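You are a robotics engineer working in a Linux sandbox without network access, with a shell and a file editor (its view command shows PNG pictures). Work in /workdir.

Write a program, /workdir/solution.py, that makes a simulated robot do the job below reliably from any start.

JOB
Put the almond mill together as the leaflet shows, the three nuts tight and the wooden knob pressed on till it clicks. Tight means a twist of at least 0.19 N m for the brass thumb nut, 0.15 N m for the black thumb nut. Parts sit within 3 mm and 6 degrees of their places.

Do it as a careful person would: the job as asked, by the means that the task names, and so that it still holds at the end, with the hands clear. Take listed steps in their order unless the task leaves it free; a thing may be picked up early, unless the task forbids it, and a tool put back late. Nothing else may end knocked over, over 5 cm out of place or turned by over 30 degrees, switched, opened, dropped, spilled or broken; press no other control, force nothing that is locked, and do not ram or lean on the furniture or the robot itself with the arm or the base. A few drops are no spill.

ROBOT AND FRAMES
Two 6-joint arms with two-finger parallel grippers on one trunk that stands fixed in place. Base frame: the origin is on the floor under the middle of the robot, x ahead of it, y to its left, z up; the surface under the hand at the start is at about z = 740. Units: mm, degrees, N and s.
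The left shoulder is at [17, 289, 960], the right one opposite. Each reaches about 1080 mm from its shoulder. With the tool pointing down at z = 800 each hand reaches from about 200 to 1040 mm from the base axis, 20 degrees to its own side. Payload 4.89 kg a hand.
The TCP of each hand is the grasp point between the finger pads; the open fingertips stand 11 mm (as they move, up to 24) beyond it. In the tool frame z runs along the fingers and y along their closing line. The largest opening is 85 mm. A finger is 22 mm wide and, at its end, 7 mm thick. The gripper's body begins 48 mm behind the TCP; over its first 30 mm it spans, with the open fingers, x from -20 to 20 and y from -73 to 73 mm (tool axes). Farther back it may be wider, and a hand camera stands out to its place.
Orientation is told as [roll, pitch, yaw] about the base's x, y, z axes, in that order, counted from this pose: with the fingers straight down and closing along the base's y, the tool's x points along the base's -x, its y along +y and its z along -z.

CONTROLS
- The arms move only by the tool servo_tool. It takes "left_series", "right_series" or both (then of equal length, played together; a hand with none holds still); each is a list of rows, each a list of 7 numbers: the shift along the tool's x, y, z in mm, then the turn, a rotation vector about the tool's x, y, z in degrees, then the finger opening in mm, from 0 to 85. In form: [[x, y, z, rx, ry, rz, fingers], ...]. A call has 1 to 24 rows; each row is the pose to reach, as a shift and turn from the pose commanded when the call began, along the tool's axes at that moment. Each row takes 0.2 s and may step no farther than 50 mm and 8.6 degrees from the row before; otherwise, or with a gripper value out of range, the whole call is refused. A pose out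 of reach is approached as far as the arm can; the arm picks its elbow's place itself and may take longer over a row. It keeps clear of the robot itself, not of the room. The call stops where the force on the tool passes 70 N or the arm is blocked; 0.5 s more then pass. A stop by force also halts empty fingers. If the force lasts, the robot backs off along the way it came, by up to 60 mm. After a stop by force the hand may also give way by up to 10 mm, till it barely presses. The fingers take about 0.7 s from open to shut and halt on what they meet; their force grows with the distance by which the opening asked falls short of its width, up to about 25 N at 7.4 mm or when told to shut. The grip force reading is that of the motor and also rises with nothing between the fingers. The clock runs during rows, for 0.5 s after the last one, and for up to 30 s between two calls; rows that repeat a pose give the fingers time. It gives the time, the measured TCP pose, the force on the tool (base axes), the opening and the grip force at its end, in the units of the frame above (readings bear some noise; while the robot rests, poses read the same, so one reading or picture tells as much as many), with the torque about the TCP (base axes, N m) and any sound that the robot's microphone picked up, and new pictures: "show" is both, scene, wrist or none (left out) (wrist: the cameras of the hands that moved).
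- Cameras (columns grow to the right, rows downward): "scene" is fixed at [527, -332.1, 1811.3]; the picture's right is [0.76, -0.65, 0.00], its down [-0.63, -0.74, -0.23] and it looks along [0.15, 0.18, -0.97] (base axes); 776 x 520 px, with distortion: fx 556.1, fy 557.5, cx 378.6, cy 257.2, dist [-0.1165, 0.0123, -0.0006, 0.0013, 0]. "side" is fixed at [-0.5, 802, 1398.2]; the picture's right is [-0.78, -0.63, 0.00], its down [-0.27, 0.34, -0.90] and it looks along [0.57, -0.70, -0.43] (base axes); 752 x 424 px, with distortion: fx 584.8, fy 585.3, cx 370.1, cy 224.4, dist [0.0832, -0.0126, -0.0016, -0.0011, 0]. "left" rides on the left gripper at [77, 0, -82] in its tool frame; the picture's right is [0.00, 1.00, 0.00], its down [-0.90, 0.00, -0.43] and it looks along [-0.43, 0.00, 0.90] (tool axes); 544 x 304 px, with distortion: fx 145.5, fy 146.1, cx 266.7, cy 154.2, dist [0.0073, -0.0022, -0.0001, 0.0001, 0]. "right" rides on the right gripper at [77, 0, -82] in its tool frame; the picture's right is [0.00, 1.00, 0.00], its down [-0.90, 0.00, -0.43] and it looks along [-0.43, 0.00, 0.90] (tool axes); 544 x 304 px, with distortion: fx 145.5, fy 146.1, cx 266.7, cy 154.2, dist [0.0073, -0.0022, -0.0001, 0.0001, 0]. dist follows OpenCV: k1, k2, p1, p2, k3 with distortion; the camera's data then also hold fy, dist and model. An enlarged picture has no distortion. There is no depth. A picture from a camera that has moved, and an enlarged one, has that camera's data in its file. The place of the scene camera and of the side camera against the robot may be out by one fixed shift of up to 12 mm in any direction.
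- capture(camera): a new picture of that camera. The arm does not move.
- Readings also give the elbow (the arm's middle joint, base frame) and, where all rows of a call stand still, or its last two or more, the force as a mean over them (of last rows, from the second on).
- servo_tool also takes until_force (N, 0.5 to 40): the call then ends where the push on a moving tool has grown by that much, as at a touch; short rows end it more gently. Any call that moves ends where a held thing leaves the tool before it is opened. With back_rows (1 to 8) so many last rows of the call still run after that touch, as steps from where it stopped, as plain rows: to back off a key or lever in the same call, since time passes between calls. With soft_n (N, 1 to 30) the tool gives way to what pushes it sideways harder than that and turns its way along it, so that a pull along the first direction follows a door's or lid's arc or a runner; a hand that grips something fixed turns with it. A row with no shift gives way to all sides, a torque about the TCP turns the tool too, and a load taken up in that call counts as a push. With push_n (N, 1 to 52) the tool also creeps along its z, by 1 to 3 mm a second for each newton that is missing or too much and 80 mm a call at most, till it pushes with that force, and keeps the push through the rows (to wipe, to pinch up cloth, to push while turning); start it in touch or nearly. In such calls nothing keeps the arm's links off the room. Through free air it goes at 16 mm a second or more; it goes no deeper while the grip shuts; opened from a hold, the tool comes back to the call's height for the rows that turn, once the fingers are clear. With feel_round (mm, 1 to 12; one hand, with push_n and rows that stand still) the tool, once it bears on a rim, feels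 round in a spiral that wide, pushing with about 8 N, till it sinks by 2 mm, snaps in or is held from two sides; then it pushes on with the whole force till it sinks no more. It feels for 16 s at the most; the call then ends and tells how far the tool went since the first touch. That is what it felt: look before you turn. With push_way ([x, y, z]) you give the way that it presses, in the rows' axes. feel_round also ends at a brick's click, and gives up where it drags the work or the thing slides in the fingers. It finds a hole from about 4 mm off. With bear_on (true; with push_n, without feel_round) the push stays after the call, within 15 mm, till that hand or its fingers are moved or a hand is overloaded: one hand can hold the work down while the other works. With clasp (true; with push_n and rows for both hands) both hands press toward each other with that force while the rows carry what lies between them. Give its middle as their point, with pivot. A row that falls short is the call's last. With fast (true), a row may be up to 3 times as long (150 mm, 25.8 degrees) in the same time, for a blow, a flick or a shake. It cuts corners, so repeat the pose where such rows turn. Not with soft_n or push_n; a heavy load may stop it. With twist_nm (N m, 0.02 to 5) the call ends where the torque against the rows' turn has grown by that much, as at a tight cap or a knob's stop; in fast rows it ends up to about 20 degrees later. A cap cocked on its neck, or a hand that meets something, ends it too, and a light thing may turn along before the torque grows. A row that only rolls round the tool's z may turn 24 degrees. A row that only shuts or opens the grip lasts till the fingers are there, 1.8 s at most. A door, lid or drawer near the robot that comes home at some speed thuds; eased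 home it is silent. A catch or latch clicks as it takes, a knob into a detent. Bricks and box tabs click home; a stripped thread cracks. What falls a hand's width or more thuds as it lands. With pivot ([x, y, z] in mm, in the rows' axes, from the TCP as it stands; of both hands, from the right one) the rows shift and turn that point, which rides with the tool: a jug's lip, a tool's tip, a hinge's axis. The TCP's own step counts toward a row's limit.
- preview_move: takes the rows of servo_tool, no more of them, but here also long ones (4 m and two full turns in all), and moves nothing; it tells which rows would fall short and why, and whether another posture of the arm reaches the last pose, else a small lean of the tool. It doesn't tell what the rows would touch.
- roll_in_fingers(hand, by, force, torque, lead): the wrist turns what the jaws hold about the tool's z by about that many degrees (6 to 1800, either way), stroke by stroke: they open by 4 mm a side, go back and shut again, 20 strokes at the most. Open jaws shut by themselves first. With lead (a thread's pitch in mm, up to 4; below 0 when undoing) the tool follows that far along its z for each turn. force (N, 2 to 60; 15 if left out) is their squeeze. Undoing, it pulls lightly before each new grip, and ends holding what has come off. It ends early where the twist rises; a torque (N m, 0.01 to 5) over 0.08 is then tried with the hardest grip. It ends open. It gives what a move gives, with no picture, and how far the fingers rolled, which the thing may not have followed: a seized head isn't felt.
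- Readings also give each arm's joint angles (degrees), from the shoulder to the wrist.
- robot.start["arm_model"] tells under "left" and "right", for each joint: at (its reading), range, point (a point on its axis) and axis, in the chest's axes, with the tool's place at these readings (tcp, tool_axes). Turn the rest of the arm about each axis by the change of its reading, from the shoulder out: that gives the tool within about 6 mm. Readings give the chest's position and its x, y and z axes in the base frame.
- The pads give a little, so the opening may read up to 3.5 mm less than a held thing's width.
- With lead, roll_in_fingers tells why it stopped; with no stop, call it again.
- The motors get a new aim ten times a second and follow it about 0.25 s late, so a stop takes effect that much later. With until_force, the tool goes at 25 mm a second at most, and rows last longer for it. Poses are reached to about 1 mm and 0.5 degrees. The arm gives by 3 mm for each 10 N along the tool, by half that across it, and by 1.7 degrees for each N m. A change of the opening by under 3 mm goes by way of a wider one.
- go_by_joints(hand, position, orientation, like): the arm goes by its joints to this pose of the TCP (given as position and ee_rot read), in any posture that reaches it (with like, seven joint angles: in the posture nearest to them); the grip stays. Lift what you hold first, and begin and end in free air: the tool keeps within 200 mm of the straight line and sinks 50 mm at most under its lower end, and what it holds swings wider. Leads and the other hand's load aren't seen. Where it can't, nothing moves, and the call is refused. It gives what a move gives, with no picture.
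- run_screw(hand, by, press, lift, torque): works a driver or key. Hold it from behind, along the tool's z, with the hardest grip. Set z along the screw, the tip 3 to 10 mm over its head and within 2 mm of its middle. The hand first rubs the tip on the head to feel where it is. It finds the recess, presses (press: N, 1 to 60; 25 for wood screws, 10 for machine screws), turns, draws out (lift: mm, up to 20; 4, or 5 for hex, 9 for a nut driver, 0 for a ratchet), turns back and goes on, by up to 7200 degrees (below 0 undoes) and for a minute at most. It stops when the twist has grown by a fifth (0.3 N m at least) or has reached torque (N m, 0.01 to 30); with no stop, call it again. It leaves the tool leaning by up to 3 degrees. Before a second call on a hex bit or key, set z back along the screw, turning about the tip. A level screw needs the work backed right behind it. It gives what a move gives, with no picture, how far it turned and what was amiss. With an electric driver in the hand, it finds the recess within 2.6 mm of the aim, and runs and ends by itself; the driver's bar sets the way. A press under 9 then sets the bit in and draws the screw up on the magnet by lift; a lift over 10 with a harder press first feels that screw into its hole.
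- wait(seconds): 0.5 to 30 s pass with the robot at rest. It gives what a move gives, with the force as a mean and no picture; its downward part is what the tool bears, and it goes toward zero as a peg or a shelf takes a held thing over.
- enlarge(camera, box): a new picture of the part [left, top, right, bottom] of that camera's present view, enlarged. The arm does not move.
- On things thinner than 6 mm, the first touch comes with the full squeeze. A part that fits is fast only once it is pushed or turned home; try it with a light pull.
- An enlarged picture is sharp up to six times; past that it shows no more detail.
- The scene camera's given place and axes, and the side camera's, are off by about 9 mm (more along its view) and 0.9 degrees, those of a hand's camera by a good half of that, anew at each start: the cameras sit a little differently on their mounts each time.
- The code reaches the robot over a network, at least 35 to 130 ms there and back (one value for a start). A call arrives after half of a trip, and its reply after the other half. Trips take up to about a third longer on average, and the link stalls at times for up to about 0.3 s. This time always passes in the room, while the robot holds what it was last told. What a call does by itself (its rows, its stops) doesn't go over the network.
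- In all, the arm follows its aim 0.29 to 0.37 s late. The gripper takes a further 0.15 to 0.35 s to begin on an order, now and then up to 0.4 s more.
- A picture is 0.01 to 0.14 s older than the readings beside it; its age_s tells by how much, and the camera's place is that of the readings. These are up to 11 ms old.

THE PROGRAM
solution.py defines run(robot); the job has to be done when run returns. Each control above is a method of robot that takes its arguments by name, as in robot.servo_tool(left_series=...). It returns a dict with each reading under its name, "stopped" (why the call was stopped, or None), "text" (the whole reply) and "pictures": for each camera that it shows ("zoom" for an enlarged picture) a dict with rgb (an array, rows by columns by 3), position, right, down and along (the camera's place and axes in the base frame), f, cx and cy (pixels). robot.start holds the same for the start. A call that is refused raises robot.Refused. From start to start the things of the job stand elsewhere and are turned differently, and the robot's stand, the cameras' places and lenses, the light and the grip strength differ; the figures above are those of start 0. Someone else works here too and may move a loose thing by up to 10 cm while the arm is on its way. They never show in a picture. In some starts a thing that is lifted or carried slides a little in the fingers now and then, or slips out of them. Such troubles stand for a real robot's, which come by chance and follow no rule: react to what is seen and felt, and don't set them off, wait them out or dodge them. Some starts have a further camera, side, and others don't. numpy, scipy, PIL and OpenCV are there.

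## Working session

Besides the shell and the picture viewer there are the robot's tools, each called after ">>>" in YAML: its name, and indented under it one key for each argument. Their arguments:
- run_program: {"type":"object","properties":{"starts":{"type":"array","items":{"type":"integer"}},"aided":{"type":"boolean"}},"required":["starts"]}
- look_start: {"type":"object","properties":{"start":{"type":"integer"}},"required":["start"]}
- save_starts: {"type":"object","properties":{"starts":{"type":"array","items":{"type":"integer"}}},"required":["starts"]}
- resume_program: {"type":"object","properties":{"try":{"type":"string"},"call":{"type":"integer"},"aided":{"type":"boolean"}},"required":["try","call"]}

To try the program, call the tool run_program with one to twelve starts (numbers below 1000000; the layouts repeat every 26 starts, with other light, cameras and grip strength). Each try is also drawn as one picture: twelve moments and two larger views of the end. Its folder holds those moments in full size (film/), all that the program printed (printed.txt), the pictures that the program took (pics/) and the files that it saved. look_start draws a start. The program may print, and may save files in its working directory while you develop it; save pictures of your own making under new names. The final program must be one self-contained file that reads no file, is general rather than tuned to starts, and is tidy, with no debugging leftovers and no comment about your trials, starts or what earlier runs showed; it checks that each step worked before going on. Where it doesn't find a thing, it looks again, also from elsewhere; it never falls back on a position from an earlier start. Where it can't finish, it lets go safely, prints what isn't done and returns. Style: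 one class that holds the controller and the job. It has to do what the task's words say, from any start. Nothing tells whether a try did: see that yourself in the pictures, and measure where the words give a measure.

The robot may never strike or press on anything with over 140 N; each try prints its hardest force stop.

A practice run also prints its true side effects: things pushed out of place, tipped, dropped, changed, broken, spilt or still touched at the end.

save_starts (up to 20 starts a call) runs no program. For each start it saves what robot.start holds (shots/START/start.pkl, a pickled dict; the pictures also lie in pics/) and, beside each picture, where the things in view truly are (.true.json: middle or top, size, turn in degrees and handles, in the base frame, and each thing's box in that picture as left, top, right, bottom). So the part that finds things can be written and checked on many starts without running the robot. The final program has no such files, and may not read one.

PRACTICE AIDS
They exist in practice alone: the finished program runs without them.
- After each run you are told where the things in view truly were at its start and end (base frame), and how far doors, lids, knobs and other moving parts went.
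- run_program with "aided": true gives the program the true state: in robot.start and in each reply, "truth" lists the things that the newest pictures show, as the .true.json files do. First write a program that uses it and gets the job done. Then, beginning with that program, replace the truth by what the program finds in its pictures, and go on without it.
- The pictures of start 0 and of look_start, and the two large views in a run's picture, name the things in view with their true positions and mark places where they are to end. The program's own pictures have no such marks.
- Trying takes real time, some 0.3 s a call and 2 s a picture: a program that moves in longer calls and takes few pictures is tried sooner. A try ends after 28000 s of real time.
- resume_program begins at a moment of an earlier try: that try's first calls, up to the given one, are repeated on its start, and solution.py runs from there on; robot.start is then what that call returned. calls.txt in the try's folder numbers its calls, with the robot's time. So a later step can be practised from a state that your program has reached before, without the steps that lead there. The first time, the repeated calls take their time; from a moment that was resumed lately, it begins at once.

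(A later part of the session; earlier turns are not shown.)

```bash
cd /workdir/dev; sed -n 1,300p src/e_ctrl.py
```

```text
# ---------------------------------------------------------------- the job

ROW_SHIFT, ROW_TURN, ROW_ROLL, ROWS_A_CALL = 45.0, 8.0, 23.5, 20
TABLE_HEIGHT = 740.0
MOST_TILT = 61.0
UP = np.array([0.0, 0.0, 1.0])
PITCH, STROKE = 1.0, 320.0
BRASS_TORQUE, BLACK_TORQUE = 0.19, 0.15
TILE = 0.357
KNURL_BLUR = 2.6
LOOKOUTS = [(600, -220), (600, 130), (880, -420), (850, 220)]
ATTEMPTS = 5


class Trouble(Exception):
    """A step did not go as it should."""


def make_thing(kind, at, margin=3.0):
    """Something in the room. `seat` is its pose on the mill body and `stage` the step that put it there,
    `held` its pose in a hand, and `sighted` its pose by the scene camera. It is `rough` until it is looked at
    closely, and `cramped` if only a makeshift grip can get it away from where it lies."""
    return Rec(kind=kind, pose=at, margin=margin, seat=None, stage=None, held=None, gripped=None, sighted=None,
               rough=True, cramped=False)


def among(thing, things):
    return any(thing is t for t in things)


def fixture(solids, at, margin):
    return make_thing(Rec(name="fixture", form=shape(solids, grain=500)), at, margin)


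def slimness(solid):
    """The further margin without which a thin pin could pass unseen between the points that cover a hand."""
    return max(0.0, 5.7 - max(solid.hi[:2] - solid.lo[:2]) / 2)


def skew_of(kind, grip):
    """By how much the pads turn a long part as they shut on it in this grip."""
    return 0.0 if kind.grip_x is None else wrap(bearing(grip[:3, 1]) - 90, 180)


def way_up(tool):
    """The step that raises the tool by 1 mm without shifting it along its closing line."""
    way = UP - tool[2, 1] * tool[:3, 1]
    return way / way[2]


def release_opening(width):
    return min(FULL_OPENING, width + 6.5)


def unlike(kind, a, b):
    """By how many degrees two poses of a part differ, a round part's turn about its axis aside."""
    return length(untwist(inv(a) @ b)[3:5 if kind.turns is None else 6])


def surer(fit, others, lead, least):
    """The fit, unless one of the others has the least support and explains lead times as many edges of the picture."""
    def explained(f):
        return (f.support - 0.3) * f.count

    best = max(others, key=explained)
    return best if best.support > least and explained(best) > max(15, lead * explained(fit)) else fit


def crowding(gaps):
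    """What it costs to come this near to things; infinite where they would be touched."""
    return np.inf if gaps.min() < 0 else np.sum(np.clip(1 - gaps / 12, 0, 1) ** 2)


def cheapest(choices, cost, complaint):
    least, choice = min(((cost(c), c) for c in choices), key=lambda pair: pair[0], default=(np.inf, None))
    if least == np.inf:
        raise Trouble(complaint)
    return choice


class MillJob:
    """Controls both arms and does the leaflet's steps."""

    def __init__(self, robot):
        self.robot = robot
        self.readings = dict(robot.start)
        self.lens = {name: Rec(f=p["f"], centre=np.array([p["cx"], p["cy"]]), size=np.array(p["rgb"].shape[1::-1]))
                     for name, p in robot.start["pictures"].items()}
        self.base = {hand: np.add(robot.start["chest position"], robot.start["arm_model"][hand]["point"][0])
                     for hand in SIDES}
        self.opening = dict.fromkeys(SIDES, FULL_OPENING)
        self.mount = dict.fromkeys(SIDES, CAMERA_MOUNT)
        self.load = dict.fromkeys(SIDES)
        self.free_force = dict.fromkeys(SIDES)
        self.exits = {hand: [] for hand in SIDES}
        self.calibrated = []
        self.heard = ""
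        self.table = fixture([box(-500, 2500, -2000, 2000, -500, 0)], shift(z=TABLE_HEIGHT), 0.3)
        self.front_edge = None
        self.room, self.strangers, self.foreign, self.things = [], [], [], []
        self.scene_errors, self.misses, self.hints = [], [], []
        self.body = None
        self.stage = 0
        self.placing, self.track = [], []

    # ------------------------------------------------------------ readings and plain moves

    def call(self, control, **arguments):
        reply = getattr(self.robot, control)(**arguments)
        self.readings.update(reply)
        self.heard += reply["text"].partition("heard")[2].partition("\n")[0]
        for hand, thing in self.load.items():
            if thing:
                thing.pose = self.tool(hand) @ thing.held
        return reply

    def tool(self, hand):
        roll, pitch, yaw = self.readings[hand + "_ee_rot"]
        return pose(self.readings[hand + "_position"], yaw, pitch, roll) @ DOWN

    def width(self, hand):
        return self.readings[hand + "_width"]

    def force(self, hand):
        return np.array(self.readings[hand + "_contact_force"], float)

    def table_height(self):
        return self.table.pose[2, 3]

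    def posture(self, hand, tools):
        return arm_posture(SIDES[hand], self.base[hand], np.array(tools))

    def play(self, hand, poses, **options):
        """Moves the tool through the poses, a row each, and returns the last reply."""
        for first in range(0, len(poses), ROWS_A_CALL):
            part_way = poses[first:first + ROWS_A_CALL]
            rows = [[*untwist(inv(self.tool(hand)) @ p).tolist(), self.opening[hand]] for p in part_way]
            reply = self.call("servo_tool", **{hand + "_series": rows}, **options)
            self.check_load(hand)
            if reply["stopped"] or options:
                break
            if length(untwist(inv(self.tool(hand)) @ part_way[-1])) > 12:
                raise Trouble(f"the {hand} arm fell short")
        if reply["stopped"] and not options:
            raise Trouble(f"the {hand} arm was stopped: {reply['stopped']}")
        return reply

    def check_load(self, hand):
        thing = self.load[hand]
        if thing and self.width(hand) < 0.45 * thing.gripped:
            self.load[hand] = thing.held = None
            self.things = [t for t in self.things if t is not thing or t.seat is not None]
            self.exits[hand] = self.exits[hand] or [self.tool(hand)[:3, 3] + 40 * UP]
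            raise Trouble(f"the {thing.kind.name} left the fingers")

    def between(self, hand, corners, step=ROW_SHIFT):
        """Poses along straight lines through the corners, spinning the way that the last joint allows."""
        arm = self.posture(hand, corners)
        states = []
        for corner, about in zip(corners, arm.heading + arm.roll):
            z = corner[:3, 2]
            lean = unit(np.cross([0, 0, -1], z)) * np.degrees(np.arccos(np.clip(-z[2], -1, 1)))
            turn = bearing((inv(twist([0, 0, 0, *lean])) @ corner @ DOWN)[:3, 0])
            states.append(np.r_[corner[:3, 3], lean, about + wrap(turn - about)])
        poses = []
        for a, b in zip(states, states[1:]):
            d = b - a
            n = int(max(length(d[:3]) / step, (length(d[3:6]) + abs(d[6])) / ROW_TURN)) + 1
            poses += [twist(s) @ spin(s[6]) @ DOWN for s in a + np.arange(1, n + 1)[:, None] / n * d]
        return poses

    def line(self, hand, goal, step=ROW_SHIFT, **options):
        return self.play(hand, self.between(hand, [self.tool(hand), goal], step), **options)

    def touch(self, hand, goal, force=5.0, step=10.0):
        """Goes straight toward the goal and tells whether something was met on the way."""
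        return bool(self.line(hand, goal, step, until_force=force)["stopped"])

    def roll(self, hand, angle, feed=0.0, step=ROW_ROLL, **options):
        """Turns the tool about its own axis, moving it along that by feed mm."""
        n = int(abs(angle) / step) + 1
        rows = [[0, 0, float(feed * k / n), 0, 0, float(angle * k / n), self.opening[hand]] for k in range(1, n + 1)]
        return self.call("servo_tool", **{hand + "_series": rows}, **options)

    def set_fingers(self, hand, opening):
        self.opening[hand] = float(opening)
        self.call("servo_tool", **{hand + "_series": [[0, 0, 0, 0, 0, 0, float(opening)]]})

    # ------------------------------------------------------------ keeping clear

    def gaps(self, hand, tools, opening, load=None, ignore=(), beside=None, care=1.0):
        """The room left to each solid nearby and to the joints' ends, over all these tool poses.

        `beside` is the other hand's pose. Left out, that hand counts as parked unless it holds something.
        """
        tools = np.array(tools)
        arm = self.posture(hand, tools)
        if arm.room.min() < 0:
            return arm.room
        own = gripper(round(opening)).skin
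        if load:
            own = np.vstack([own, apply(load.held, load.kind.form.skin)])
        points = np.vstack([apply(tools, own).reshape(-1, 3), arm.balls.reshape(-1, 3)])
        radii = np.r_[np.zeros(len(tools) * len(own)), np.tile(arm.radii, len(tools))]
        other = self.other(hand)
        if beside is None:
            beside = self.tool(other) if self.load[other] else self.rest(other)
        other_arm = self.posture(other, [beside])
        found = [*arm.room, np.min(cdist(points[-radii.nonzero()[0].size:], other_arm.balls[0])
                                   - radii[radii > 0, None] - other_arm.radii) - 10]
        other_hand = make_thing(Rec(form=gripper(round(self.width(other)))), beside, 1.0)
        lo, hi = (points - radii[:, None]).min(0), (points + radii[:, None]).max(0)
        for thing in [self.table, other_hand, *self.room, *self.strangers, *self.things]:
            form = thing.kind.form
            middle = apply(thing.pose, form.middle)
            reach = form.radius + thing.margin + 20
            if thing is load or among(thing, ignore) or length(np.clip(middle, lo, hi) - middle) > reach:
                continue
            near = cdist(middle[None], points)[0] - radii < reach
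            if near.any():
                local = apply(inv(thing.pose), points[near])
                hollow = np.max([-gap(hole, local) for hole in form.holes[:1]], axis=0, initial=-np.inf)
                found += [np.min(np.maximum(gap(solid, local), hollow) - radii[near]) - care * thing.margin - slimness(solid)
                          for solid in form.solids]
        return np.array(found)

    @staticmethod
    def other(hand):
        return "left" if hand == "right" else "right"

    def travel(self, hand, goal, opening=None):
        """Goes to the goal by the lowest and shortest of some ways that keeps clear of everything."""
        start, load = self.tool(hand), self.load[hand]
        openings = {self.width(hand), self.width(hand) if opening is None else opening}

        def room(poses):
            return min(self.gaps(hand, poses, w, load, beside=self.tool(self.other(hand))).min() for w in openings)

        def on_the_way(share, height, pull):
            corner = (start if share < 0.5 else goal).copy()
            corner[:3, 3] += (share - round(share)) * (goal - start)[:3, 3]
            corner[2, 3] = height
            corner[:2, 3] += np.multiply(pull, [np.clip((corner[0, 3] - 400) / 300, pull[0] > 0, 1), SIDES[hand]])
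            return corner

        top = max(start[2, 3], goal[2, 3])
        ways = [[start, goal]]
        detours = product([(50, 90), (-100, 130), (0, 200)], (0, 90, 200), [0])
        for pull, rise, inset in [*sorted(product([(0, 0), (-160, 0)], (0, 40, 90, 160, 240), (0.25, 0)),
                                          key=lambda way: way[1]), *detours]:
            ways.append([start, on_the_way(inset, top + rise, pull), on_the_way(1 - inset, top + rise, pull), goal])
        ways += [[start, raised(start, rise), self.rest(hand), raised(goal, rise), goal] for rise in (150, 60, 0)]
        at_ends = min(room([start]), room([goal]))
        best = None, min(0.0, at_ends - 0.5)
        for way in ways:
            left = room(self.between(hand, way, 18.0))
            if left > best[1]:
                best = way, left
            if left > min(14.0, at_ends - 1):
                break
        if best[0] is None:
            raise Trouble(f"no clear way for the {hand} arm")
        if opening is not None:
            self.opening[hand] = float(opening)
        self.exits[hand] = []
        self.play(hand, self.between(hand, best[0]))
        self.exits[hand] = [self.tool(hand)[:3, 3]]

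    @staticmethod
    def rest(hand):
        return pointing((270, 290 * SIDES[hand], 1060), 0)

    def park(self, hand):
        """Moves an empty hand out of the way."""
        if not self.load[hand] and length((self.tool(hand) - self.rest(hand))[:3, 3]) > 20:
            self.travel(hand, self.rest(hand))

    # ------------------------------------------------------------ close looks

    def look(self, hand, points, margin, finest=np.inf):
        """An enlarged view from the hand's camera of these points and margin mm round them, in finest pixels a mm at most."""
        lens, camera = self.lens[hand], self.tool(hand) @ self.mount[hand]
        seen = apply(inv(camera), points)
        pixels, distance = project(lens, seen), max(seen[:, 2].mean(), 30)
        lo, hi = pixels.min(0), pixels.max(0)
        share = np.clip(np.max((hi - lo + 2 * margin * lens.f / distance) / lens.size), 1 / 6, 1)
        half = share * lens.size / 2
        middle = np.clip((lo + hi) / 2, half, lens.size - half)
        picture = self.call("enlarge", camera=hand, box=[*(middle - half).tolist(), *(middle + half).tolist()])["pictures"]["zoom"]
        view = make_view(shrunk(picture, min(1.0, finest * distance / picture["f"])), camera)
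        view.covers = [(gripper(round(self.width(h))), self.tool(h), 1.5) for h in SIDES]
        return view

    def look_at(self, hand, thing, margin, finest=np.inf):
        return self.look(hand, apply(thing.pose, thing.kind.form.skin), margin, finest)

    def edges(self, view, thing, at):
        covers = [(t.kind.form, t.pose, 0.6) for t in self.things if t is not thing]
        return edges_seen(view, thing.kind, at, covers)
```

```bash
cd /workdir/dev; sed -n 300,571p src/e_ctrl.py
```

```text
    def fit_on_level(self, view, thing, reach, turn, at=None):
        """Where the thing is in the view, within reach mm and turn degrees of where it was thought to be."""
        at = thing.pose if at is None else at
        turn_step, step = np.degrees(1.0 / thing.kind.form.radius), max(1.0, reach / 16)
        turns = [turned(thing.kind, at, angle) for angle in span(turn, turn_step * step)]
        at = search(view, self.edges(view, thing, at), turns, level_shifts(reach, step), step)[0]
        turns = [turned(thing.kind, at, angle) for angle in span(min(turn, 4 * turn_step), 0.6 * turn_step)]
        return match(view, self.edges(view, thing, at), turns, level_shifts(3, 0.6), 0.6, on_plane, [2, 2, 0.15, 3])

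    def mill_edges(self, view):
        """The edges of the mill as far as it is built, in the body's frame."""
        each = [(t.seat, self.edges(view, t, t.pose)) for t in self.mill()]
        return Rec(points=np.vstack([apply(seat, e.points) for seat, e in each]),
                   tangents=np.vstack([e.tangents @ seat[:3, :3].T for seat, e in each]))

    def find_mill(self, hand):
        """Looks at the mill, as far as it is in sight, and follows it if it has shifted a little."""
        view = self.look(hand, np.vstack([apply(t.pose, t.kind.form.skin) for t in self.mill()]), 0)
        edges = self.mill_edges(view)
        if len(edges.points) < 80:
            return
        fit = refine(view, edges, partial(on_plane, self.body.pose), [0.2, 0.2, 0, 0.1])
        turns = [self.body.pose @ spin(angle) for angle in span(4, 0.7)]
        wider = match(view, edges, turns, level_shifts(8, 0.8), 0.8, on_plane, [1, 1, 0, 1])
        fit = wider if wider.support > fit.support + 0.06 else fit
        if fit.support < 0.4:
            raise Trouble("the mill is not where it was")
        self.move_body(fit.pose)

    def move_body(self, at):
        for thing in self.mill():
            thing.pose = at @ thing.seat

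    def views_round_body(self, hand):
        target = apply(self.body.pose, [0, 0, 60])
        heading = self.posture(hand, [pointing(target, 0)]).heading[0]
        for turn, least_tilt in ((-110, 0), (-30, 35), (35, 0), (110, 25)):
            for tilt, height in product(range(least_tilt, 50, 10), (175, 215)):
                spot = pointing(target, heading, tilt) @ spin(turn) @ shift(-35, 0, -height)
                if self.gaps(hand, [spot], FULL_OPENING).min() > 10:
                    self.travel(hand, spot, FULL_OPENING)
                    yield self.tool(hand), self.look_at(hand, self.body, 18)
                    break

    def calibrate(self, hand):
        """Finds how the hand's camera sits on its mount, and the body's pose, from views all round the body."""
        def misses(x):
            at = nudged(self.body.pose, [*x[6:9], 0, 0, x[9]]) @ middle
            each = [untwist(inv(at) @ tool @ CAMERA_MOUNT @ twist(x[:6]) @ s @ middle) / [0.2, 0.2, 0.4, 0.2, 0.2, 0.1]
                    for tool, s in seen]
            return np.concatenate([*each, x[:6] / [5, 5, 8, 0.6, 0.6, 0.6], [(at[2, 3] - 60 - TABLE_HEIGHT) / 0.3]])

        views, middle = list(self.views_round_body(hand)), shift(z=60)
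        for rough in (True, False, False):
            seen = []
            for tool, view in views:
                view.camera, at = tool @ self.mount[hand], self.body.pose
                if rough:
                    at = self.fit_on_level(view, self.body, 20, 3).pose
                    shifts = lattice(span(7.5, 1.5), span(7.5, 1.5), span(12, 1.5))
                    at = search(view, self.edges(view, self.body, at), [at], shifts, 1.5)[0]
                fit = refine(view, self.edges(view, self.body, at), partial(in_space, at), [5, 5, 8, 1, 1, 1], (6, 4, 2.5, 2, 2))
                if fit.support > 0.5:
                    seen.append((tool, inv(view.camera) @ fit.pose))
            if len(seen) < 3:
                raise Trouble(f"the {hand} camera does not see the body well")
            found = least_squares(misses, np.zeros(10), loss="soft_l1", f_scale=2)
            self.mount[hand] = CAMERA_MOUNT @ twist(found.x[:6])
            self.move_body(nudged(self.body.pose, [*found.x[6:9], 0, 0, found.x[9]]))
        if np.sqrt(np.mean(found.fun ** 2)) > 3:
            raise Trouble(f"the {hand} camera's views of the body disagree")
        self.table.pose[2, 3] = self.body.pose[2, 3]
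        self.calibrated.append(hand)

    # ------------------------------------------------------------ taking hold

    def grips(self, thing):
        """The ways to hold a thing as it lies, each as the tool's pose in the thing's frame."""
        kind, tip, long = thing.kind, finger_tip(thing.kind.width), thing.kind.grip_x is not None
        places, arounds = [(kind.grip_x or 0, 0)], range(0, 360, 180 if long else 15)
        if thing.cramped and long:
            places += [(kind.form.middle[0] + k * (kind.form.hi - kind.form.lo)[0], 0) for k in span(0.15, 0.075)]
            arounds = lattice(arounds, span(30 * (kind.width < 40), 15)).sum(1)
        if thing.cramped and kind is SPINDLE:
            places += [(0, lower) for lower in (13, 26, 39, 52)]
        shifts = lattice(span(10, 1), [0], np.arange(-24, 16, 0.5))
        corners = shifts[:, None] + [[-11, 0, tip], [11, 0, tip]]
        found = []
        for (x, lower), around, tilt in product(places, arounds, range(-165, 181, 15)):
            band = np.array([[x, 0, z - lower] for z in np.linspace(*kind.band, 9)])
            grip = pointing(band.mean(0), around, tilt) @ shift(z=-tip)
            tool = thing.pose @ grip
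            rides_up = long and around % 180 and abs(tilt) % 150 == 15
            if tool[2, 2] > -np.cos(np.radians(MOST_TILT)) or abs(tool[2, 1]) > 0.14 + 0.5 * thing.cramped or rides_up:
                continue
            on_pad = apply(inv(grip), band) - shifts[:, None]
            inset = np.minimum(11 - abs(on_pad[..., 0]), np.minimum(tip - on_pad[..., 2], on_pad[..., 2] - tip + 37))
            cover = np.clip(inset + 0.5, 0, 3.5).mean(1) / 3.5 - 0.004 * length(shifts)
            cover[apply(tool, corners)[..., 2].min(1) < lowest(kind, thing.pose) + 1.3] = 0
            if abs(tilt) <= 90:
                cover[apply(grip, corners)[..., 2].min(1) < kind.floor - lower] = 0
            if cover.max() > 0.15:
                makeshift = thing.cramped * (abs(x - kind.form.middle[0]) / 30 + abs(skew_of(kind, grip)) / 10
                                             + 4 * abs(tool[2, 1]))
                found.append(Rec(at=grip @ shift(*shifts[cover.argmax()]),
                                 cost=np.degrees(np.arccos(min(-tool[2, 2], 1))) / 18 + 1 - cover.max() + makeshift))
        return sorted(found, key=lambda g: g.cost)

    def hover_height(self, thing, tool):
        """How far to raise the tool from its grip for the fingers to be well above the thing."""
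        top = apply(thing.pose, thing.kind.form.skin)[:, 2].max()
        return top + 30 - apply(tool, gripper(round(thing.kind.width)).skin)[:, 2].min()

    @staticmethod
    def open_for(thing, grip):
        """The opening with which the fingers come down round the thing."""
        return min(FULL_OPENING, thing.kind.width + (5 if thing.cramped else 12) + 0.9 * abs(skew_of(thing.kind, grip)))

    def pick_cost(self, hand, thing, grip, ignore=()):
        tool = thing.pose @ grip
        if self.posture(hand, [tool]).room.min() < 0:
            return np.inf
        stroke = [shift(*h * way_up(tool)) @ tool for h in np.linspace(0, self.hover_height(thing, tool), 3)]
        return crowding(self.gaps(hand, stroke, self.open_for(thing, grip), ignore=ignore, care=0.4 if thing.cramped else 1))

    def picking(self, thing, ignore=()):
        """The cost of some way to take the thing, infinite if there is none."""
        costs = (self.pick_cost(hand, thing, grip.at, ignore) for grip, hand in product(self.grips(thing), SIDES))
        return next((cost for cost in costs if cost < np.inf), np.inf)

    def plan(self, thing, goals, place_cost, hands=SIDES):
        """The best hand, grip and goal among those with which the thing can be both taken and placed."""
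        best, known = Rec(cost=np.inf), {}
        for grip, hand in product(self.grips(thing), hands):
            if grip.cost + 2.5 > best.cost:
                break
            rolls = self.posture(hand, [self.tool(hand), thing.pose @ grip.at, *(g @ grip.at for g in goals)]).roll
            taking = grip.cost + self.pick_cost(hand, thing, grip.at) + abs(rolls[1] - rolls[0]) / 300
            taking += length(thing.pose[:2, 3] - self.tool(hand)[:2, 3]) / 1500
            for goal, roll in zip(goals, rolls[2:]) if taking < best.cost else ():
                key = hand, *np.rint((goal @ grip.at)[:3] * [20, 20, 20, 0.5]).ravel()
                if key not in known:
                    known[key] = place_cost(hand, goal, grip.at)
                cost = taking + known[key] + abs(roll - rolls[1]) / 300
                if cost < best.cost:
                    best = Rec(cost=cost, hand=hand, grip=grip.at, goal=goal)
        return best if best.cost < np.inf else None

    def lowering_cost(self, thing, lift, upright=False):
        """A place_cost for bringing the thing straight down from lift mm above its goal."""
        def cost(hand, goal, grip):
            tool = goal @ grip
            if tool[2, 2] > -np.cos(np.radians(3 if upright else MOST_TILT)):
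                return np.inf
            if self.posture(hand, [tool]).room.min() < 0:
                return np.inf
            stroke = [raised(tool, h) for h in np.linspace(0, lift, int(lift / 30) + 2)]
            return crowding(self.gaps(hand, stroke, release_opening(thing.kind.width), ignore=[thing]))
        return cost

    def take(self, thing, plan):
        """Looks at the thing from just above, grips it and lifts it. False if it lies otherwise than planned for."""
        hand, kind = plan.hand, thing.kind
        self.park(self.other(hand))
        planned = thing.pose @ plan.grip
        back = self.hover_height(thing, planned) * way_up(planned)
        self.travel(hand, shift(*back) @ planned, self.open_for(thing, plan.grip))
        self.find_loose(hand, thing)
        moved = abs(untwist(inv(planned) @ thing.pose @ plan.grip)).max()
        if moved > 9 or self.pick_cost(hand, thing, plan.grip) == np.inf:
            return False
        tool, pivot = thing.pose @ plan.grip, shift(apply(plan.grip, [0, 0, finger_tip(kind.width)])[0])
        thing.pose = thing.pose @ pivot @ spin(skew_of(kind, plan.grip)) @ inv(pivot)
        self.close_on(hand, thing, tool, back, kind.width)
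        self.line(hand, raised(self.tool(hand), 35), 15)
        self.exits[hand] = []
        self.check_hold(hand)
        return True

    def close_on(self, hand, thing, tool, back, width):
        """Comes up to the tool pose from back, and shuts the fingers on the thing where it is this wide."""
        opening = self.opening[hand]
        self.line(hand, shift(*back - 25 * unit(back)) @ tool)
        met = self.touch(hand, tool, 8)
        if not met:
            self.set_fingers(hand, 0)
        if met or not -4.5 < self.width(hand) - width < 2.5:
            self.set_fingers(hand, opening)
            self.line(hand, shift(*back) @ tool)
            raise Trouble(f"the fingers did not get hold of the {thing.kind.name}")
        off = untwist(inv(self.tool(hand)) @ tool) * [1, 0, 1, 0, 1, 0]
        thing.held, thing.gripped, self.load[hand] = twist(off) @ inv(tool) @ thing.pose, width, thing

    def find_loose(self, hand, thing):
        """Looks closely at where a loose part lies, and which way round."""
        kind, reach = thing.kind, 17 if thing.rough else 12
        view = self.look_at(hand, thing, reach + 2, KNURL_BLUR)
        fit = self.fit_on_level(view, thing, reach, 0 if looks_round(kind, thing.pose) else 8)
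        if fit.support < (0.92 if thing.rough else 0.65):
            guesses = self.guess_rests(view, thing, max(reach, 0.4 * kind.form.radius))
            others = [self.fit_on_level(view, thing, 2, 0 if looks_round(kind, at) else 8, at) for at in guesses]
            fit = surer(fit, others, 1.08, 0.55)
            if fit.support < 0.65:
                fit = surer(fit, self.fit_leaning(view, thing, [fit.pose, *guesses]), 1.4, 0.68)
        if fit.support < 0.5:
            if thing.sighted is not None:
                self.misses.append((kind, thing.sighted[:3, 3]))
            raise Trouble(f"the {kind.name} is not where it was")
        self.confirm(thing, fit.pose)

    def guess_rests(self, view, thing, reach):
        """The likeliest poses for each way in which the part could lie near where it was thought to be."""
        kind, guesses = thing.kind, []
        spot = [*apply(thing.pose, kind.form.middle)[:2], lowest(kind, thing.pose)]
        for rest in kind.rests:
            turns = span(0 if looks_round(kind, rest) else 5, np.degrees(1.5 / kind.form.radius))
            each = [search(view, self.edges(view, thing, at), [turned(kind, at, a) for a in turns], level_shifts(reach, 1.2), 1.2)
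                    for at in (lying(kind, rest, spot, yaw) for yaw in headings(kind, rest, 15))]
            guesses += [at for at, _ in sorted(each, key=lambda guess: -guess[1])[:3]]
        return guesses

    def fit_leaning(self, view, thing, guesses):
        """Fits of a part that leans on something, found by tipping the guesses further and further."""
        def tipped(at, angle, axis):
            at = turned(kind, at, angle, axis)
            ray = apply(at, kind.form.middle) - view.camera[:3, 3]
            at = shift(*ray * (ground - lowest(kind, at)) / ray[2]) @ at
            return search(view, self.edges(view, thing, at), [at], level_shifts(4 + kind.form.radius / 12, 1.2), 1.2)

        kind, ground = thing.kind, lowest(thing.kind, thing.pose)
        beam = [tipped(at, 0, UP) for at in guesses]
        for angle in (14, 14, 14, 7, 7, 3.5, 2):
            tried = beam + [tipped(at, a, axis) for at, _ in beam for a in (angle, -angle) for axis in np.eye(3)]
            beam = []
            for at, score in sorted(tried, key=lambda guess: -guess[1]):
                if len(beam) < 5 and all(unlike(kind, at, other) > angle / 2 for other, _ in beam):
                    beam.append((at, score))
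        return [refine(view, self.edges(view, thing, at), partial(nudged, at), [2, 2, 1.5, 3, 3, 3], (4, 3, 2.5, 2, 2))
                for at, _ in beam]

    def check_hold(self, hand):
        """Looks at how the load sits between the pads, and follows it if it has slid."""
        def in_pads(at, x):
            return tool @ twist([*x[:3], x[5], x[3], 0]) @ inv(tool) @ at @ spin(x[4])

        def slid(turns, sigma):
            tipped = [in_pads(thing.pose, [0, 0, 0, *t]) for t in turns]
            shifts = lattice(span(7, 0.7), [0], span(9, 0.7)) @ tool[:3, :3].T
            return match(view, edges, tipped, shifts, 0.7, in_pads, [1.5, 0.2, 1.5, 3, skew, sigma])

        thing = self.load[hand]
        view, tool, long = self.look_at(hand, thing, 10, KNURL_BLUR), self.tool(hand), thing.kind.grip_x is not None
        edges, skew = self.edges(view, thing, thing.pose), 3 if thing.kind.turns == 90 else 1 if long else 0.2
        fit = refine(view, edges, partial(in_pads, thing.pose), [1, 0.1, 0.3, 0.7, skew, 0.1])
        wider = slid(lattice(span(14, 2), span(1.5 * long, 1.5), [0]), 0.2)
        if max(fit.support, wider.support) < 0.6:
            askew = slid(lattice(span(10, 2.5), [0], span(8, 2)), 2)
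            wider = askew if askew.support > wider.support + 0.15 else wider
        self.log("  hold", thing.kind.name, untwist(inv(tool) @ fit.pose @ inv(thing.held)), round(fit.support, 2), untwist(inv(tool) @ wider.pose @ inv(thing.held)), round(wider.support, 2), self.true_hold(hand))  # DEV
        if wider.support > fit.support + (0.06 if long else 0.13):
            if length(untwist(inv(tool) @ wider.pose @ inv(thing.held))) > 3: self.say("  slid", thing.kind.name, self.n, untwist(inv(tool) @ wider.pose @ inv(thing.held)), round(fit.support, 2), round(wider.support, 2))  # DEV
            fit = wider
        thing.pose, thing.held = fit.pose, inv(tool) @ fit.pose

    def let_go(self, hand, lift):
        thing, self.load[hand] = self.load[hand], None
        thing.held = None
        self.set_fingers(hand, release_opening(thing.gripped))
        if lift:
            self.line(hand, raised(self.tool(hand), lift), 30)
```

```bash
cd /workdir/dev; cat src/f_find.py; cat fake.py; cat x10.py; cat x6.py; cat mk.sh
```

```text
    # ------------------------------------------------------------ finding things

    def chart_bench(self, camera):
        """A map of the bench from the scene camera or a hand's, with the robot's arms struck out."""
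        size, views = self.lens[camera].size, []
        eye = self.tool(camera) @ self.mount[camera] if camera in SIDES else None
        for corner in lattice(*(np.linspace(0, side * (1 - TILE), 3) for side in size)):
            reply = self.call("enlarge", camera=camera, box=[*corner.tolist(), *(corner + TILE * size).tolist()])
            views.append(make_view(reply["pictures"]["zoom"], eye))
        chart = make_map(views, self.table_height())
        mark_wood(chart)
        self.strike_arms(chart, 6)
        return chart

    def strike_arms(self, chart, rim):
        for hand in SIDES:
            strike_out(chart, gripper(round(self.width(hand))), self.tool(hand), rim)
            arm = self.posture(hand, [self.tool(hand)])
            for ball, radius in zip(arm.balls[0], arm.radii):
                if ball[2] + 2 * radius < chart.camera[2, 3]:
                    strike_out(chart, Rec(solids=[cylinder(radius, -radius, radius)]), shift(*ball), rim)

    def missing(self):
        """The kinds of the kit whose place is not known."""
        kinds = list(KIT)
        for thing in self.things:
            kinds.pop([kind is thing.kind for kind in kinds].index(True))
        return kinds

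    def on_bench(self, kind):
        return [t for t in self.things if t.kind is kind and t.seat is None]

    def mill(self):
        return [t for t in self.things if t.seat is not None]

    def corrected(self, form, at):
        """A pose by the scene camera, less that camera's error, which changes evenly over the bench."""
        if not self.scene_errors:
            return at
        places, errors = np.array(self.scene_errors).transpose(1, 0, 2)
        terms = np.c_[np.ones(len(places)), (places - apply(at, form.middle))[:, :2] / 125]
        fit = np.vstack([errors[0], np.zeros((2, 3))])
        for _ in range(6):
            weighed = terms.T / (1 + (length(errors - terms @ fit) / 3) ** 2)
            fit = np.linalg.solve(weighed @ terms + np.diag([0, 1, 1]), weighed @ errors)
        return shift(*-fit[0]) @ at

    def sight(self, thing):
        """Takes the thing's pose as one that the scene camera gave."""
        thing.sighted, thing.pose = thing.pose, self.corrected(thing.kind.form, thing.pose)
        return thing

    def confirm(self, thing, at):
        """Takes a thing's pose from a close look, and learns from it how far off the scene camera is there."""
        if thing.sighted is not None:
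            seen, true = (apply(p, thing.kind.form.middle) for p in (thing.sighted, at))
            self.scene_errors.append((seen, (seen - true) * [1, 1, 0]))
        thing.pose, thing.sighted, thing.rough = at, None, False
        for other in [*self.room, *self.strangers, *self.things]:
            if other.sighted is not None:
                other.pose = self.corrected(other.kind.form, other.sighted)

    def survey(self):
        """Finds the room, the mill and every loose part with the scene camera."""
        for hand in SIDES:
            self.park(hand)
        chart = self.chart_bench("scene")
        if not self.room:
            walls = [fixture([box(0, 500, -2000, 2000, 0, 1500)], wall_pose(chart, heading), 12) for heading in (0, -90)]
            self.room = [self.sight(thing) for thing in [make_thing(LEAFLET, find_leaflet(chart), 10), *walls]]
            self.front_edge = wall_pose(chart, 180)
        for thing in [self.room[0], *self.foreign]:
            strike_out(chart, thing.kind.form, thing.sighted, 8)
        self.things = [t for t in self.mill() if t is self.body or t.stage < self.stage]
        carried = [(t.kind.form, t.seat) for t in self.things if t is not self.body]
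        found = find_parts(chart, self.missing() + [BODY] * bool(self.body), carried + self.placing, self.misses)
        self.things += [self.sight(make_thing(s.kind, s.pose)) for s in found if s.kind is not BODY]
        sighted = next((s.pose for s in found if s.kind is BODY), None)
        covers = [(form, sighted @ seat) for form, seat in carried if sighted is not None]
        self.hints = [make_thing(s.kind, s.pose) for s in self.found_on_tops(chart, found, covers)]
        if sighted is None and self.body:
            for thing in self.mill():
                strike_out(chart, thing.kind.form, thing.pose, 45)
        self.strike_arms(chart, 45)
        self.strangers = self.foreign + [self.sight(fixture([solid], at, 3)) for solid, at in strangers(chart)]
        if len(found) == len(KIT) and not self.foreign:
            self.foreign = [t for t in self.strangers if t.kind.form.hi[2] < 100]
        self.say("survey", [k.name for k in self.missing()], [(t.pose[:2, 3].round(), t.kind.form.hi.round()) for t in self.strangers if t.pose[1, 3] < 330])  # DEV
        self.locate_mill(sighted)

    def found_on_tops(self, chart, known, covers):
        """Sightings of missing parts that have come to lie on the body or on the block."""
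        for (base, top), thing in product(TOPS, known):
            wanted = [kind for kind in self.missing() if not among(kind, (BODY, BLOCK))]
            if thing.kind is base and wanted:
                others = [(t.kind.form, t.pose) for t in known if t is not thing]
                yield from find_parts(top_of(chart, base, top, thing.pose, covers + others), wanted, (), self.misses, LEAST_WORTH / 2)

    def locate_mill(self, sighted):
        """Finds the body exactly, unless the scene camera shows it where it is known to be."""
        if self.body is None:
            self.body = self.search_for(BODY)[0] if sighted is None else make_thing(BODY, sighted)
            self.body.seat, self.body.margin = shift(), 0.7
            self.things = [self.body, *(t for t in self.things if t is not self.body)]
        elif sighted is not None:
            off = untwist(inv(self.body.pose) @ self.corrected(BODY.form, sighted))
            if length(off[:2]) < 4 and abs(wrap(off[5], 180)) < 2.5 and len(self.calibrated) == len(SIDES):
                return
        if sighted is not None:
            self.move_body(self.corrected(BODY.form, sighted))
        self.find_body()
        for hand in SIDES:
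            if hand not in self.calibrated:
                self.calibrate(hand)
                self.park(hand)
        if sighted is not None:
            self.body.sighted = sighted
            self.confirm(self.body, self.body.pose)

    def vantage(self, target, heights):
        """A hand, and a pose clear of everything, from which its camera looks down on the target from one of the heights."""
        def cost(choice):
            hand, tool = choice
            return (crowding(self.gaps(hand, [tool], FULL_OPENING) - 25) + length((tool - self.tool(hand))[:3, 3]) / 200
                    + length((tool @ CAMERA_MOUNT)[:2, 3] - target[:2]) / 50 + tool[2, 3] / 50)

        places = lattice(target[0] - np.array([0, 60, 120, 200, 300]), [target[1], 0.75 * target[1]],
                         self.table_height() + np.array(heights))
        choices = [(hand, pointing(place, yaw)) for hand, place, yaw in product(SIDES, places, (0, 180))]
        return cheapest(choices, cost, "no place to look from")

    def find_body(self):
        """Looks from well above at where the body stands, and which way round."""
        body, rough = self.body, self.body.pose
        hand, tool = self.vantage(rough[:3, 3], [320])
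        self.park(self.other(hand))
        self.travel(hand, tool, FULL_OPENING)
        view = self.look_at(hand, body, 50)
        fits = []
        for at in (rough, rough @ spin(180)):
            self.move_body(at)
            fits.append(self.fit_on_level(view, body, 45, 4))
        fit = fits[int(fits[1].support > fits[0].support + 0.04)]
        self.move_body(fit.pose)
        if fit.support < 0.4:
            raise Trouble("the mill body is not where it was")
        if not self.scene_errors:
            body.sighted = rough
            self.confirm(body, fit.pose)
        if self.calibrated:
            self.travel(hand, raised(tool, -40))
            self.find_mill(hand)
        self.park(hand)

    def inspect(self, thing):
        """Goes to look at a loose part from above. False if no hand can get there."""
        points = apply(thing.pose, thing.kind.form.skin)
        try:
            hand, tool = self.vantage(points.mean(0), points[:, 2].max() - self.table_height() + np.array([90, 140, 200]))
        except Trouble:
            return False
        self.park(self.other(hand))
        self.travel(hand, tool, FULL_OPENING)
        self.find_loose(hand, thing)
        return True

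    def look_over(self, point):
        """Brings an empty hand to where its camera sees this point of the mill closely, and returns the hand."""
        def cost(choice):
            hand, turn, tool = choice
            return (crowding(self.gaps(hand, [tool], 40) - 10) + abs(turn) / 90 + length(tool[:3, 3] - point) / 40
                    + length((tool - self.tool(hand))[:3, 3]) / 400)

        front = bearing(self.body.pose[:3, 1])
        choices = [(hand, turn, pointing(point, front + turn, tilt) @ shift(z=-distance)) for hand in SIDES
                   for turn in (0, 40, -40, 180) for tilt in (0, 20) for distance in (65, 100, 150)]
        hand, _, tool = cheapest(choices, cost, "no place to look at the mill from")
        self.park(self.other(hand))
        self.travel(hand, tool, 40)
        self.find_mill(hand)
        return hand

    def support_needed(self, view, kind, at):
        """The support that a part at this pose needs: well over that of the mill's edges which it would hide."""
        edges = self.mill_edges(view)
        behind = hidden(view, apply(self.body.pose, edges.points), [(kind.form, at, -1.0)])
        edges = Rec(points=edges.points[behind], tangents=edges.tangents[behind])
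        bare = refine(view, edges, partial(on_plane, self.body.pose), [0.4, 0.4, 0.1, 0.1])
        return max(bare.support + 0.25, 0.4 if bare.count > 25 else 0.55)

    def fit_on_way(self, view, thing, seat, reach, back):
        """The fit of a part on its seat or, where that is clearly better, up to reach mm before it."""
        def best(depths, play):
            shifts = np.vstack([level_shifts(1.4, 0.7) + d * way for d in span(play, 0.7)])
            poses = [shift(*depth * way) @ self.body.pose @ seat @ spin(turn) for depth, turn in product(depths, turns)]
            return max((match(view, self.edges(view, thing, at), [at], shifts, 0.7, in_space, [1, 1, 0.5, 3, 3, 4])
                        for at in poses), key=lambda fit: fit.support)

        way, turns = self.body.pose[:3, :3] @ back, range(0, 90, 15 if thing.kind.turns == 90 else 90)
        seated, short = best([0], 0), best(np.arange(5, reach + 5, 10), 5)
        return short if short.support > seated.support + 0.06 else seated

    def left_on_mill(self, kind, seat, reach, back=UP):
        """A part that was lost sight of and has come to rest on its seat or up to reach mm before it, or None."""
        self.placing = [(kind.form, seat)]
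        if not among(kind, self.missing()):
            return None
        thing = make_thing(kind, self.body.pose @ seat, 1.0)
        stretch = np.vstack([apply(shift(*d * back) @ seat, kind.form.skin) for d in (0, reach)])
        hand = self.look_over(apply(self.body.pose, (stretch.min(0) + stretch.max(0)) / 2))
        view = self.look(hand, apply(self.body.pose, stretch), 8, 1.3 * KNURL_BLUR)
        fit = self.fit_on_way(view, thing, seat, reach, back)
        self.say("  left on mill", kind.name, untwist(inv(thing.pose) @ fit.pose), round(fit.support, 2), fit.count, self.support_needed(view, kind, fit.pose))  # DEV
        if fit.support < self.support_needed(view, kind, fit.pose):
            return None
        thing.pose = fit.pose
        self.things.append(thing)
        return thing

    def search_for(self, kind):
        """Looks over the bench with the hands' cameras, from place after place, until a part of this kind shows."""
        self.things += [self.sight(t) for t in self.hints if t.kind is kind][:1]
        self.hints = []
        for place in LOOKOUTS:
            if self.on_bench(kind):
                break
            hand, tool = self.vantage(np.array(place), [360])
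            self.park(self.other(hand))
            self.travel(hand, tool, FULL_OPENING)
            chart = self.chart_bench(hand)
            for thing in [self.room[0], *self.things]:
                strike_out(chart, thing.kind.form, thing.pose, 8)
            for thing in self.foreign:
                strike_out(chart, thing.kind.form, thing.pose, 15)
            for sighting in chain(find_parts(chart, self.missing()), self.found_on_tops(chart, list(self.things), [])):
                self.things.append(make_thing(sighting.kind, sighting.pose))
                middle = apply(sighting.pose, sighting.kind.form.middle)
                self.strangers = [t for t in self.strangers if gap(t.kind.form.solids[0], apply(inv(t.pose), middle)) > 10]
        if not self.on_bench(kind):
            self.foreign = []
            raise Trouble(f"no {kind.name} is in sight")
        return self.on_bench(kind)

"kinematic fake robot for planner checks: fake.py N.."
import sys,pickle,json,time,os
os.makedirs(f'/tmp/fake{sys.argv[1]}',exist_ok=True);os.chdir(f'/tmp/fake{sys.argv[1]}')
exec(open(os.environ.get('SOL','/workdir/solution.py')).read())
class Fake:
    class Refused(Exception): pass
    def __init__(s,n):
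        d=pickle.load(open(glob.glob(f'/workdir/runs/*_start{n}/survey.pkl')[0],'rb'));s.n=n
        s.start=d['start'];s.st={k:v for k,v in s.start.items() if k not in('pictures','truth')};s.T=d['truth'];s.tiles=d['tiles'];s.k=0;s.st['text']='';s.st['stopped']=None;s.want=0;s.start.pop('truth')
    def enlarge(s,camera,box):
        s.k+=1;return dict(s.st,pictures={'zoom':s.tiles[(s.k-1)%9]})
    def wait(s,seconds): return dict(s.st)
    def servo_tool(s,**a):
        for h in SIDES:
            if h+'_series' in a:
                rows=a[h+'_series'];assert len(rows)<=24;prev=np.eye(4)
                for r in rows:
                    d=untwist(inv(prev)@twist(r));assert length(d[:3])<=50 and (length(d[3:])<=8.6 or length(d[3:5])<1e-6 and abs(d[5])<24),(d,);prev=twist(r)
                T=DBG.job.tool(h)@twist(rows[-1]);s.st[h+'_position']=T[:3,3].round(1).tolist();s.st[h+'_ee_rot']=Rotation.from_matrix((T@DOWN)[:3,:3]).as_euler('xyz',degrees=True).round(1).tolist()
                s.st[h+'_width']=rows[-1][6] or (DBG.job.load[h].gripped if DBG.job.load[h] else s.want);s.st['clock']+=.2*len(rows)+.6
        return dict(s.st)
_fp=find_parts
def find_parts(chart,wanted,*a):
    f=f'/tmp/fp{DBG.job.robot.n}.pkl'
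    if not os.path.exists(f): r=_fp(chart,wanted,*a);Pk(open(f,'wb')).dump(r);return r
    r=Up(open(f,'rb')).load()
    for q in r: strike_out(chart,q.kind.form,q.pose,12)
    return r
def true(s,thing):
    t=min((t for t in s.robot.T if t['name']==thing.kind.name),key=lambda t:length((truth_pose(t)-thing.pose)[:2,3]));at=truth_pose(t)
    if thing.pose[2,2]<-.9: at=at@pose(2*thing.kind.form.middle,pitch=180)
    if thing.kind.turns!=360: at=at@spin(0)
    if thing.kind.turns!=360:
        p=thing.kind.turns or 1;at=min((at@spin(a) for a in range(0,360,p)),key=lambda a:length(untwist(inv(a)@thing.pose)[3:]))
    return at
def fl(s,hand,thing):
    if thing.sighted is not None:
        at=true(s,thing);e=length((at-thing.pose)[:3,3]);s.errs.append(round(e));s.confirm(thing,at)
    thing.rough=False
def fb(s):
    if s.calibrated: print('slid to',s.body.pose[:3,3]);return
    hand,tool=s.vantage(s.body.pose[:3,3],[320]);s.travel(hand,tool,85);s.body.sighted=s.body.pose;s.confirm(s.body,true(s,s.body));s.park(hand)
def cal(s,h):
    n=len(list(s.views_round_body(h)));s.calibrated.append(h)
    if n<4: print('views',h,n)
_co=MillJob.close_on
def co(s,hand,thing,tool,back,width):
    s.robot.want=width;_co(s,hand,thing,tool,back,width);s.picks.append(f"{thing.kind.name.split()[-1][:4]}:{hand[0]}{np.degrees(np.arccos(min(1,-tool[2,2]))):.0f}")
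def ph(s,hand,at,back=UP,push=0): s.line(hand,s.holding(hand,at));s.heard='snap'
def fc(s,hand,turn):
    c=s.built(CRANK);s.heard='snap';return c.pose@pose((14,0,0),pitch=0 if any(t.kind is BLACK_NUT for t in s.mill()) else 12)@shift(-14)
no=lambda *a:0
Dev.find_loose=fl;Dev.find_body=fb;Dev.calibrate=cal;Dev.close_on=co;Dev.press_home=ph;Dev.find_crank=fc
for k in 'check_hold find_mill look_at check_seated find_drawer tighten save'.split(): setattr(Dev,k,no)
Dev.stop_here=lambda s:s.failed
def wh(s): s.failed=True;Pk(open(f'/tmp/fail{s.robot.n}.pkl','wb')).dump({k:v for k,v in s.__dict__.items() if k not in('robot','logf')});return '/'.join(f.name for f in traceback.extract_tb(sys.exc_info()[2])[1:])
Dev.where=wh;Dev.failed=False
for n in map(int,sys.argv[1:]):
    Dev.picks=[];Dev.errs=[];t=time.time();print('==',n);run(Fake(n));print(f'{time.time()-t:.0f}s',' '.join(Dev.picks),Dev.errs,flush=True)
RESUME=[('025_start61',45),('025_start63',188),('024_start35',208),('024_start36',216),('024_start39',210)]
MORE=1
def run(robot):
    global STOP
    s=Dev(robot); STOP=s.stage+MORE; s.wh=[]
    try: s.withdraw(); s.survey(); s.run()
    except Exception: s.say(traceback.format_exc()[-900:])
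    s.save(); print('calls',s.n,'clock',round(s.readings['clock']))
RESUME=[]
def run(robot):
    s=Dev(robot)
    try: s.run()
    except Exception: s.say(traceback.format_exc()[-900:])
    s.save(); print('calls',s.n,'clock',round(s.readings['clock']))
#!/bin/bash
# mk.sh EXP : solution.py = src + harness + EXP
cd /workdir/dev; cat src/[a-y]_*.py harness.py "$1" > ../solution.py; python3 -c "import ast;ast.parse(open('../solution.py').read())"
```

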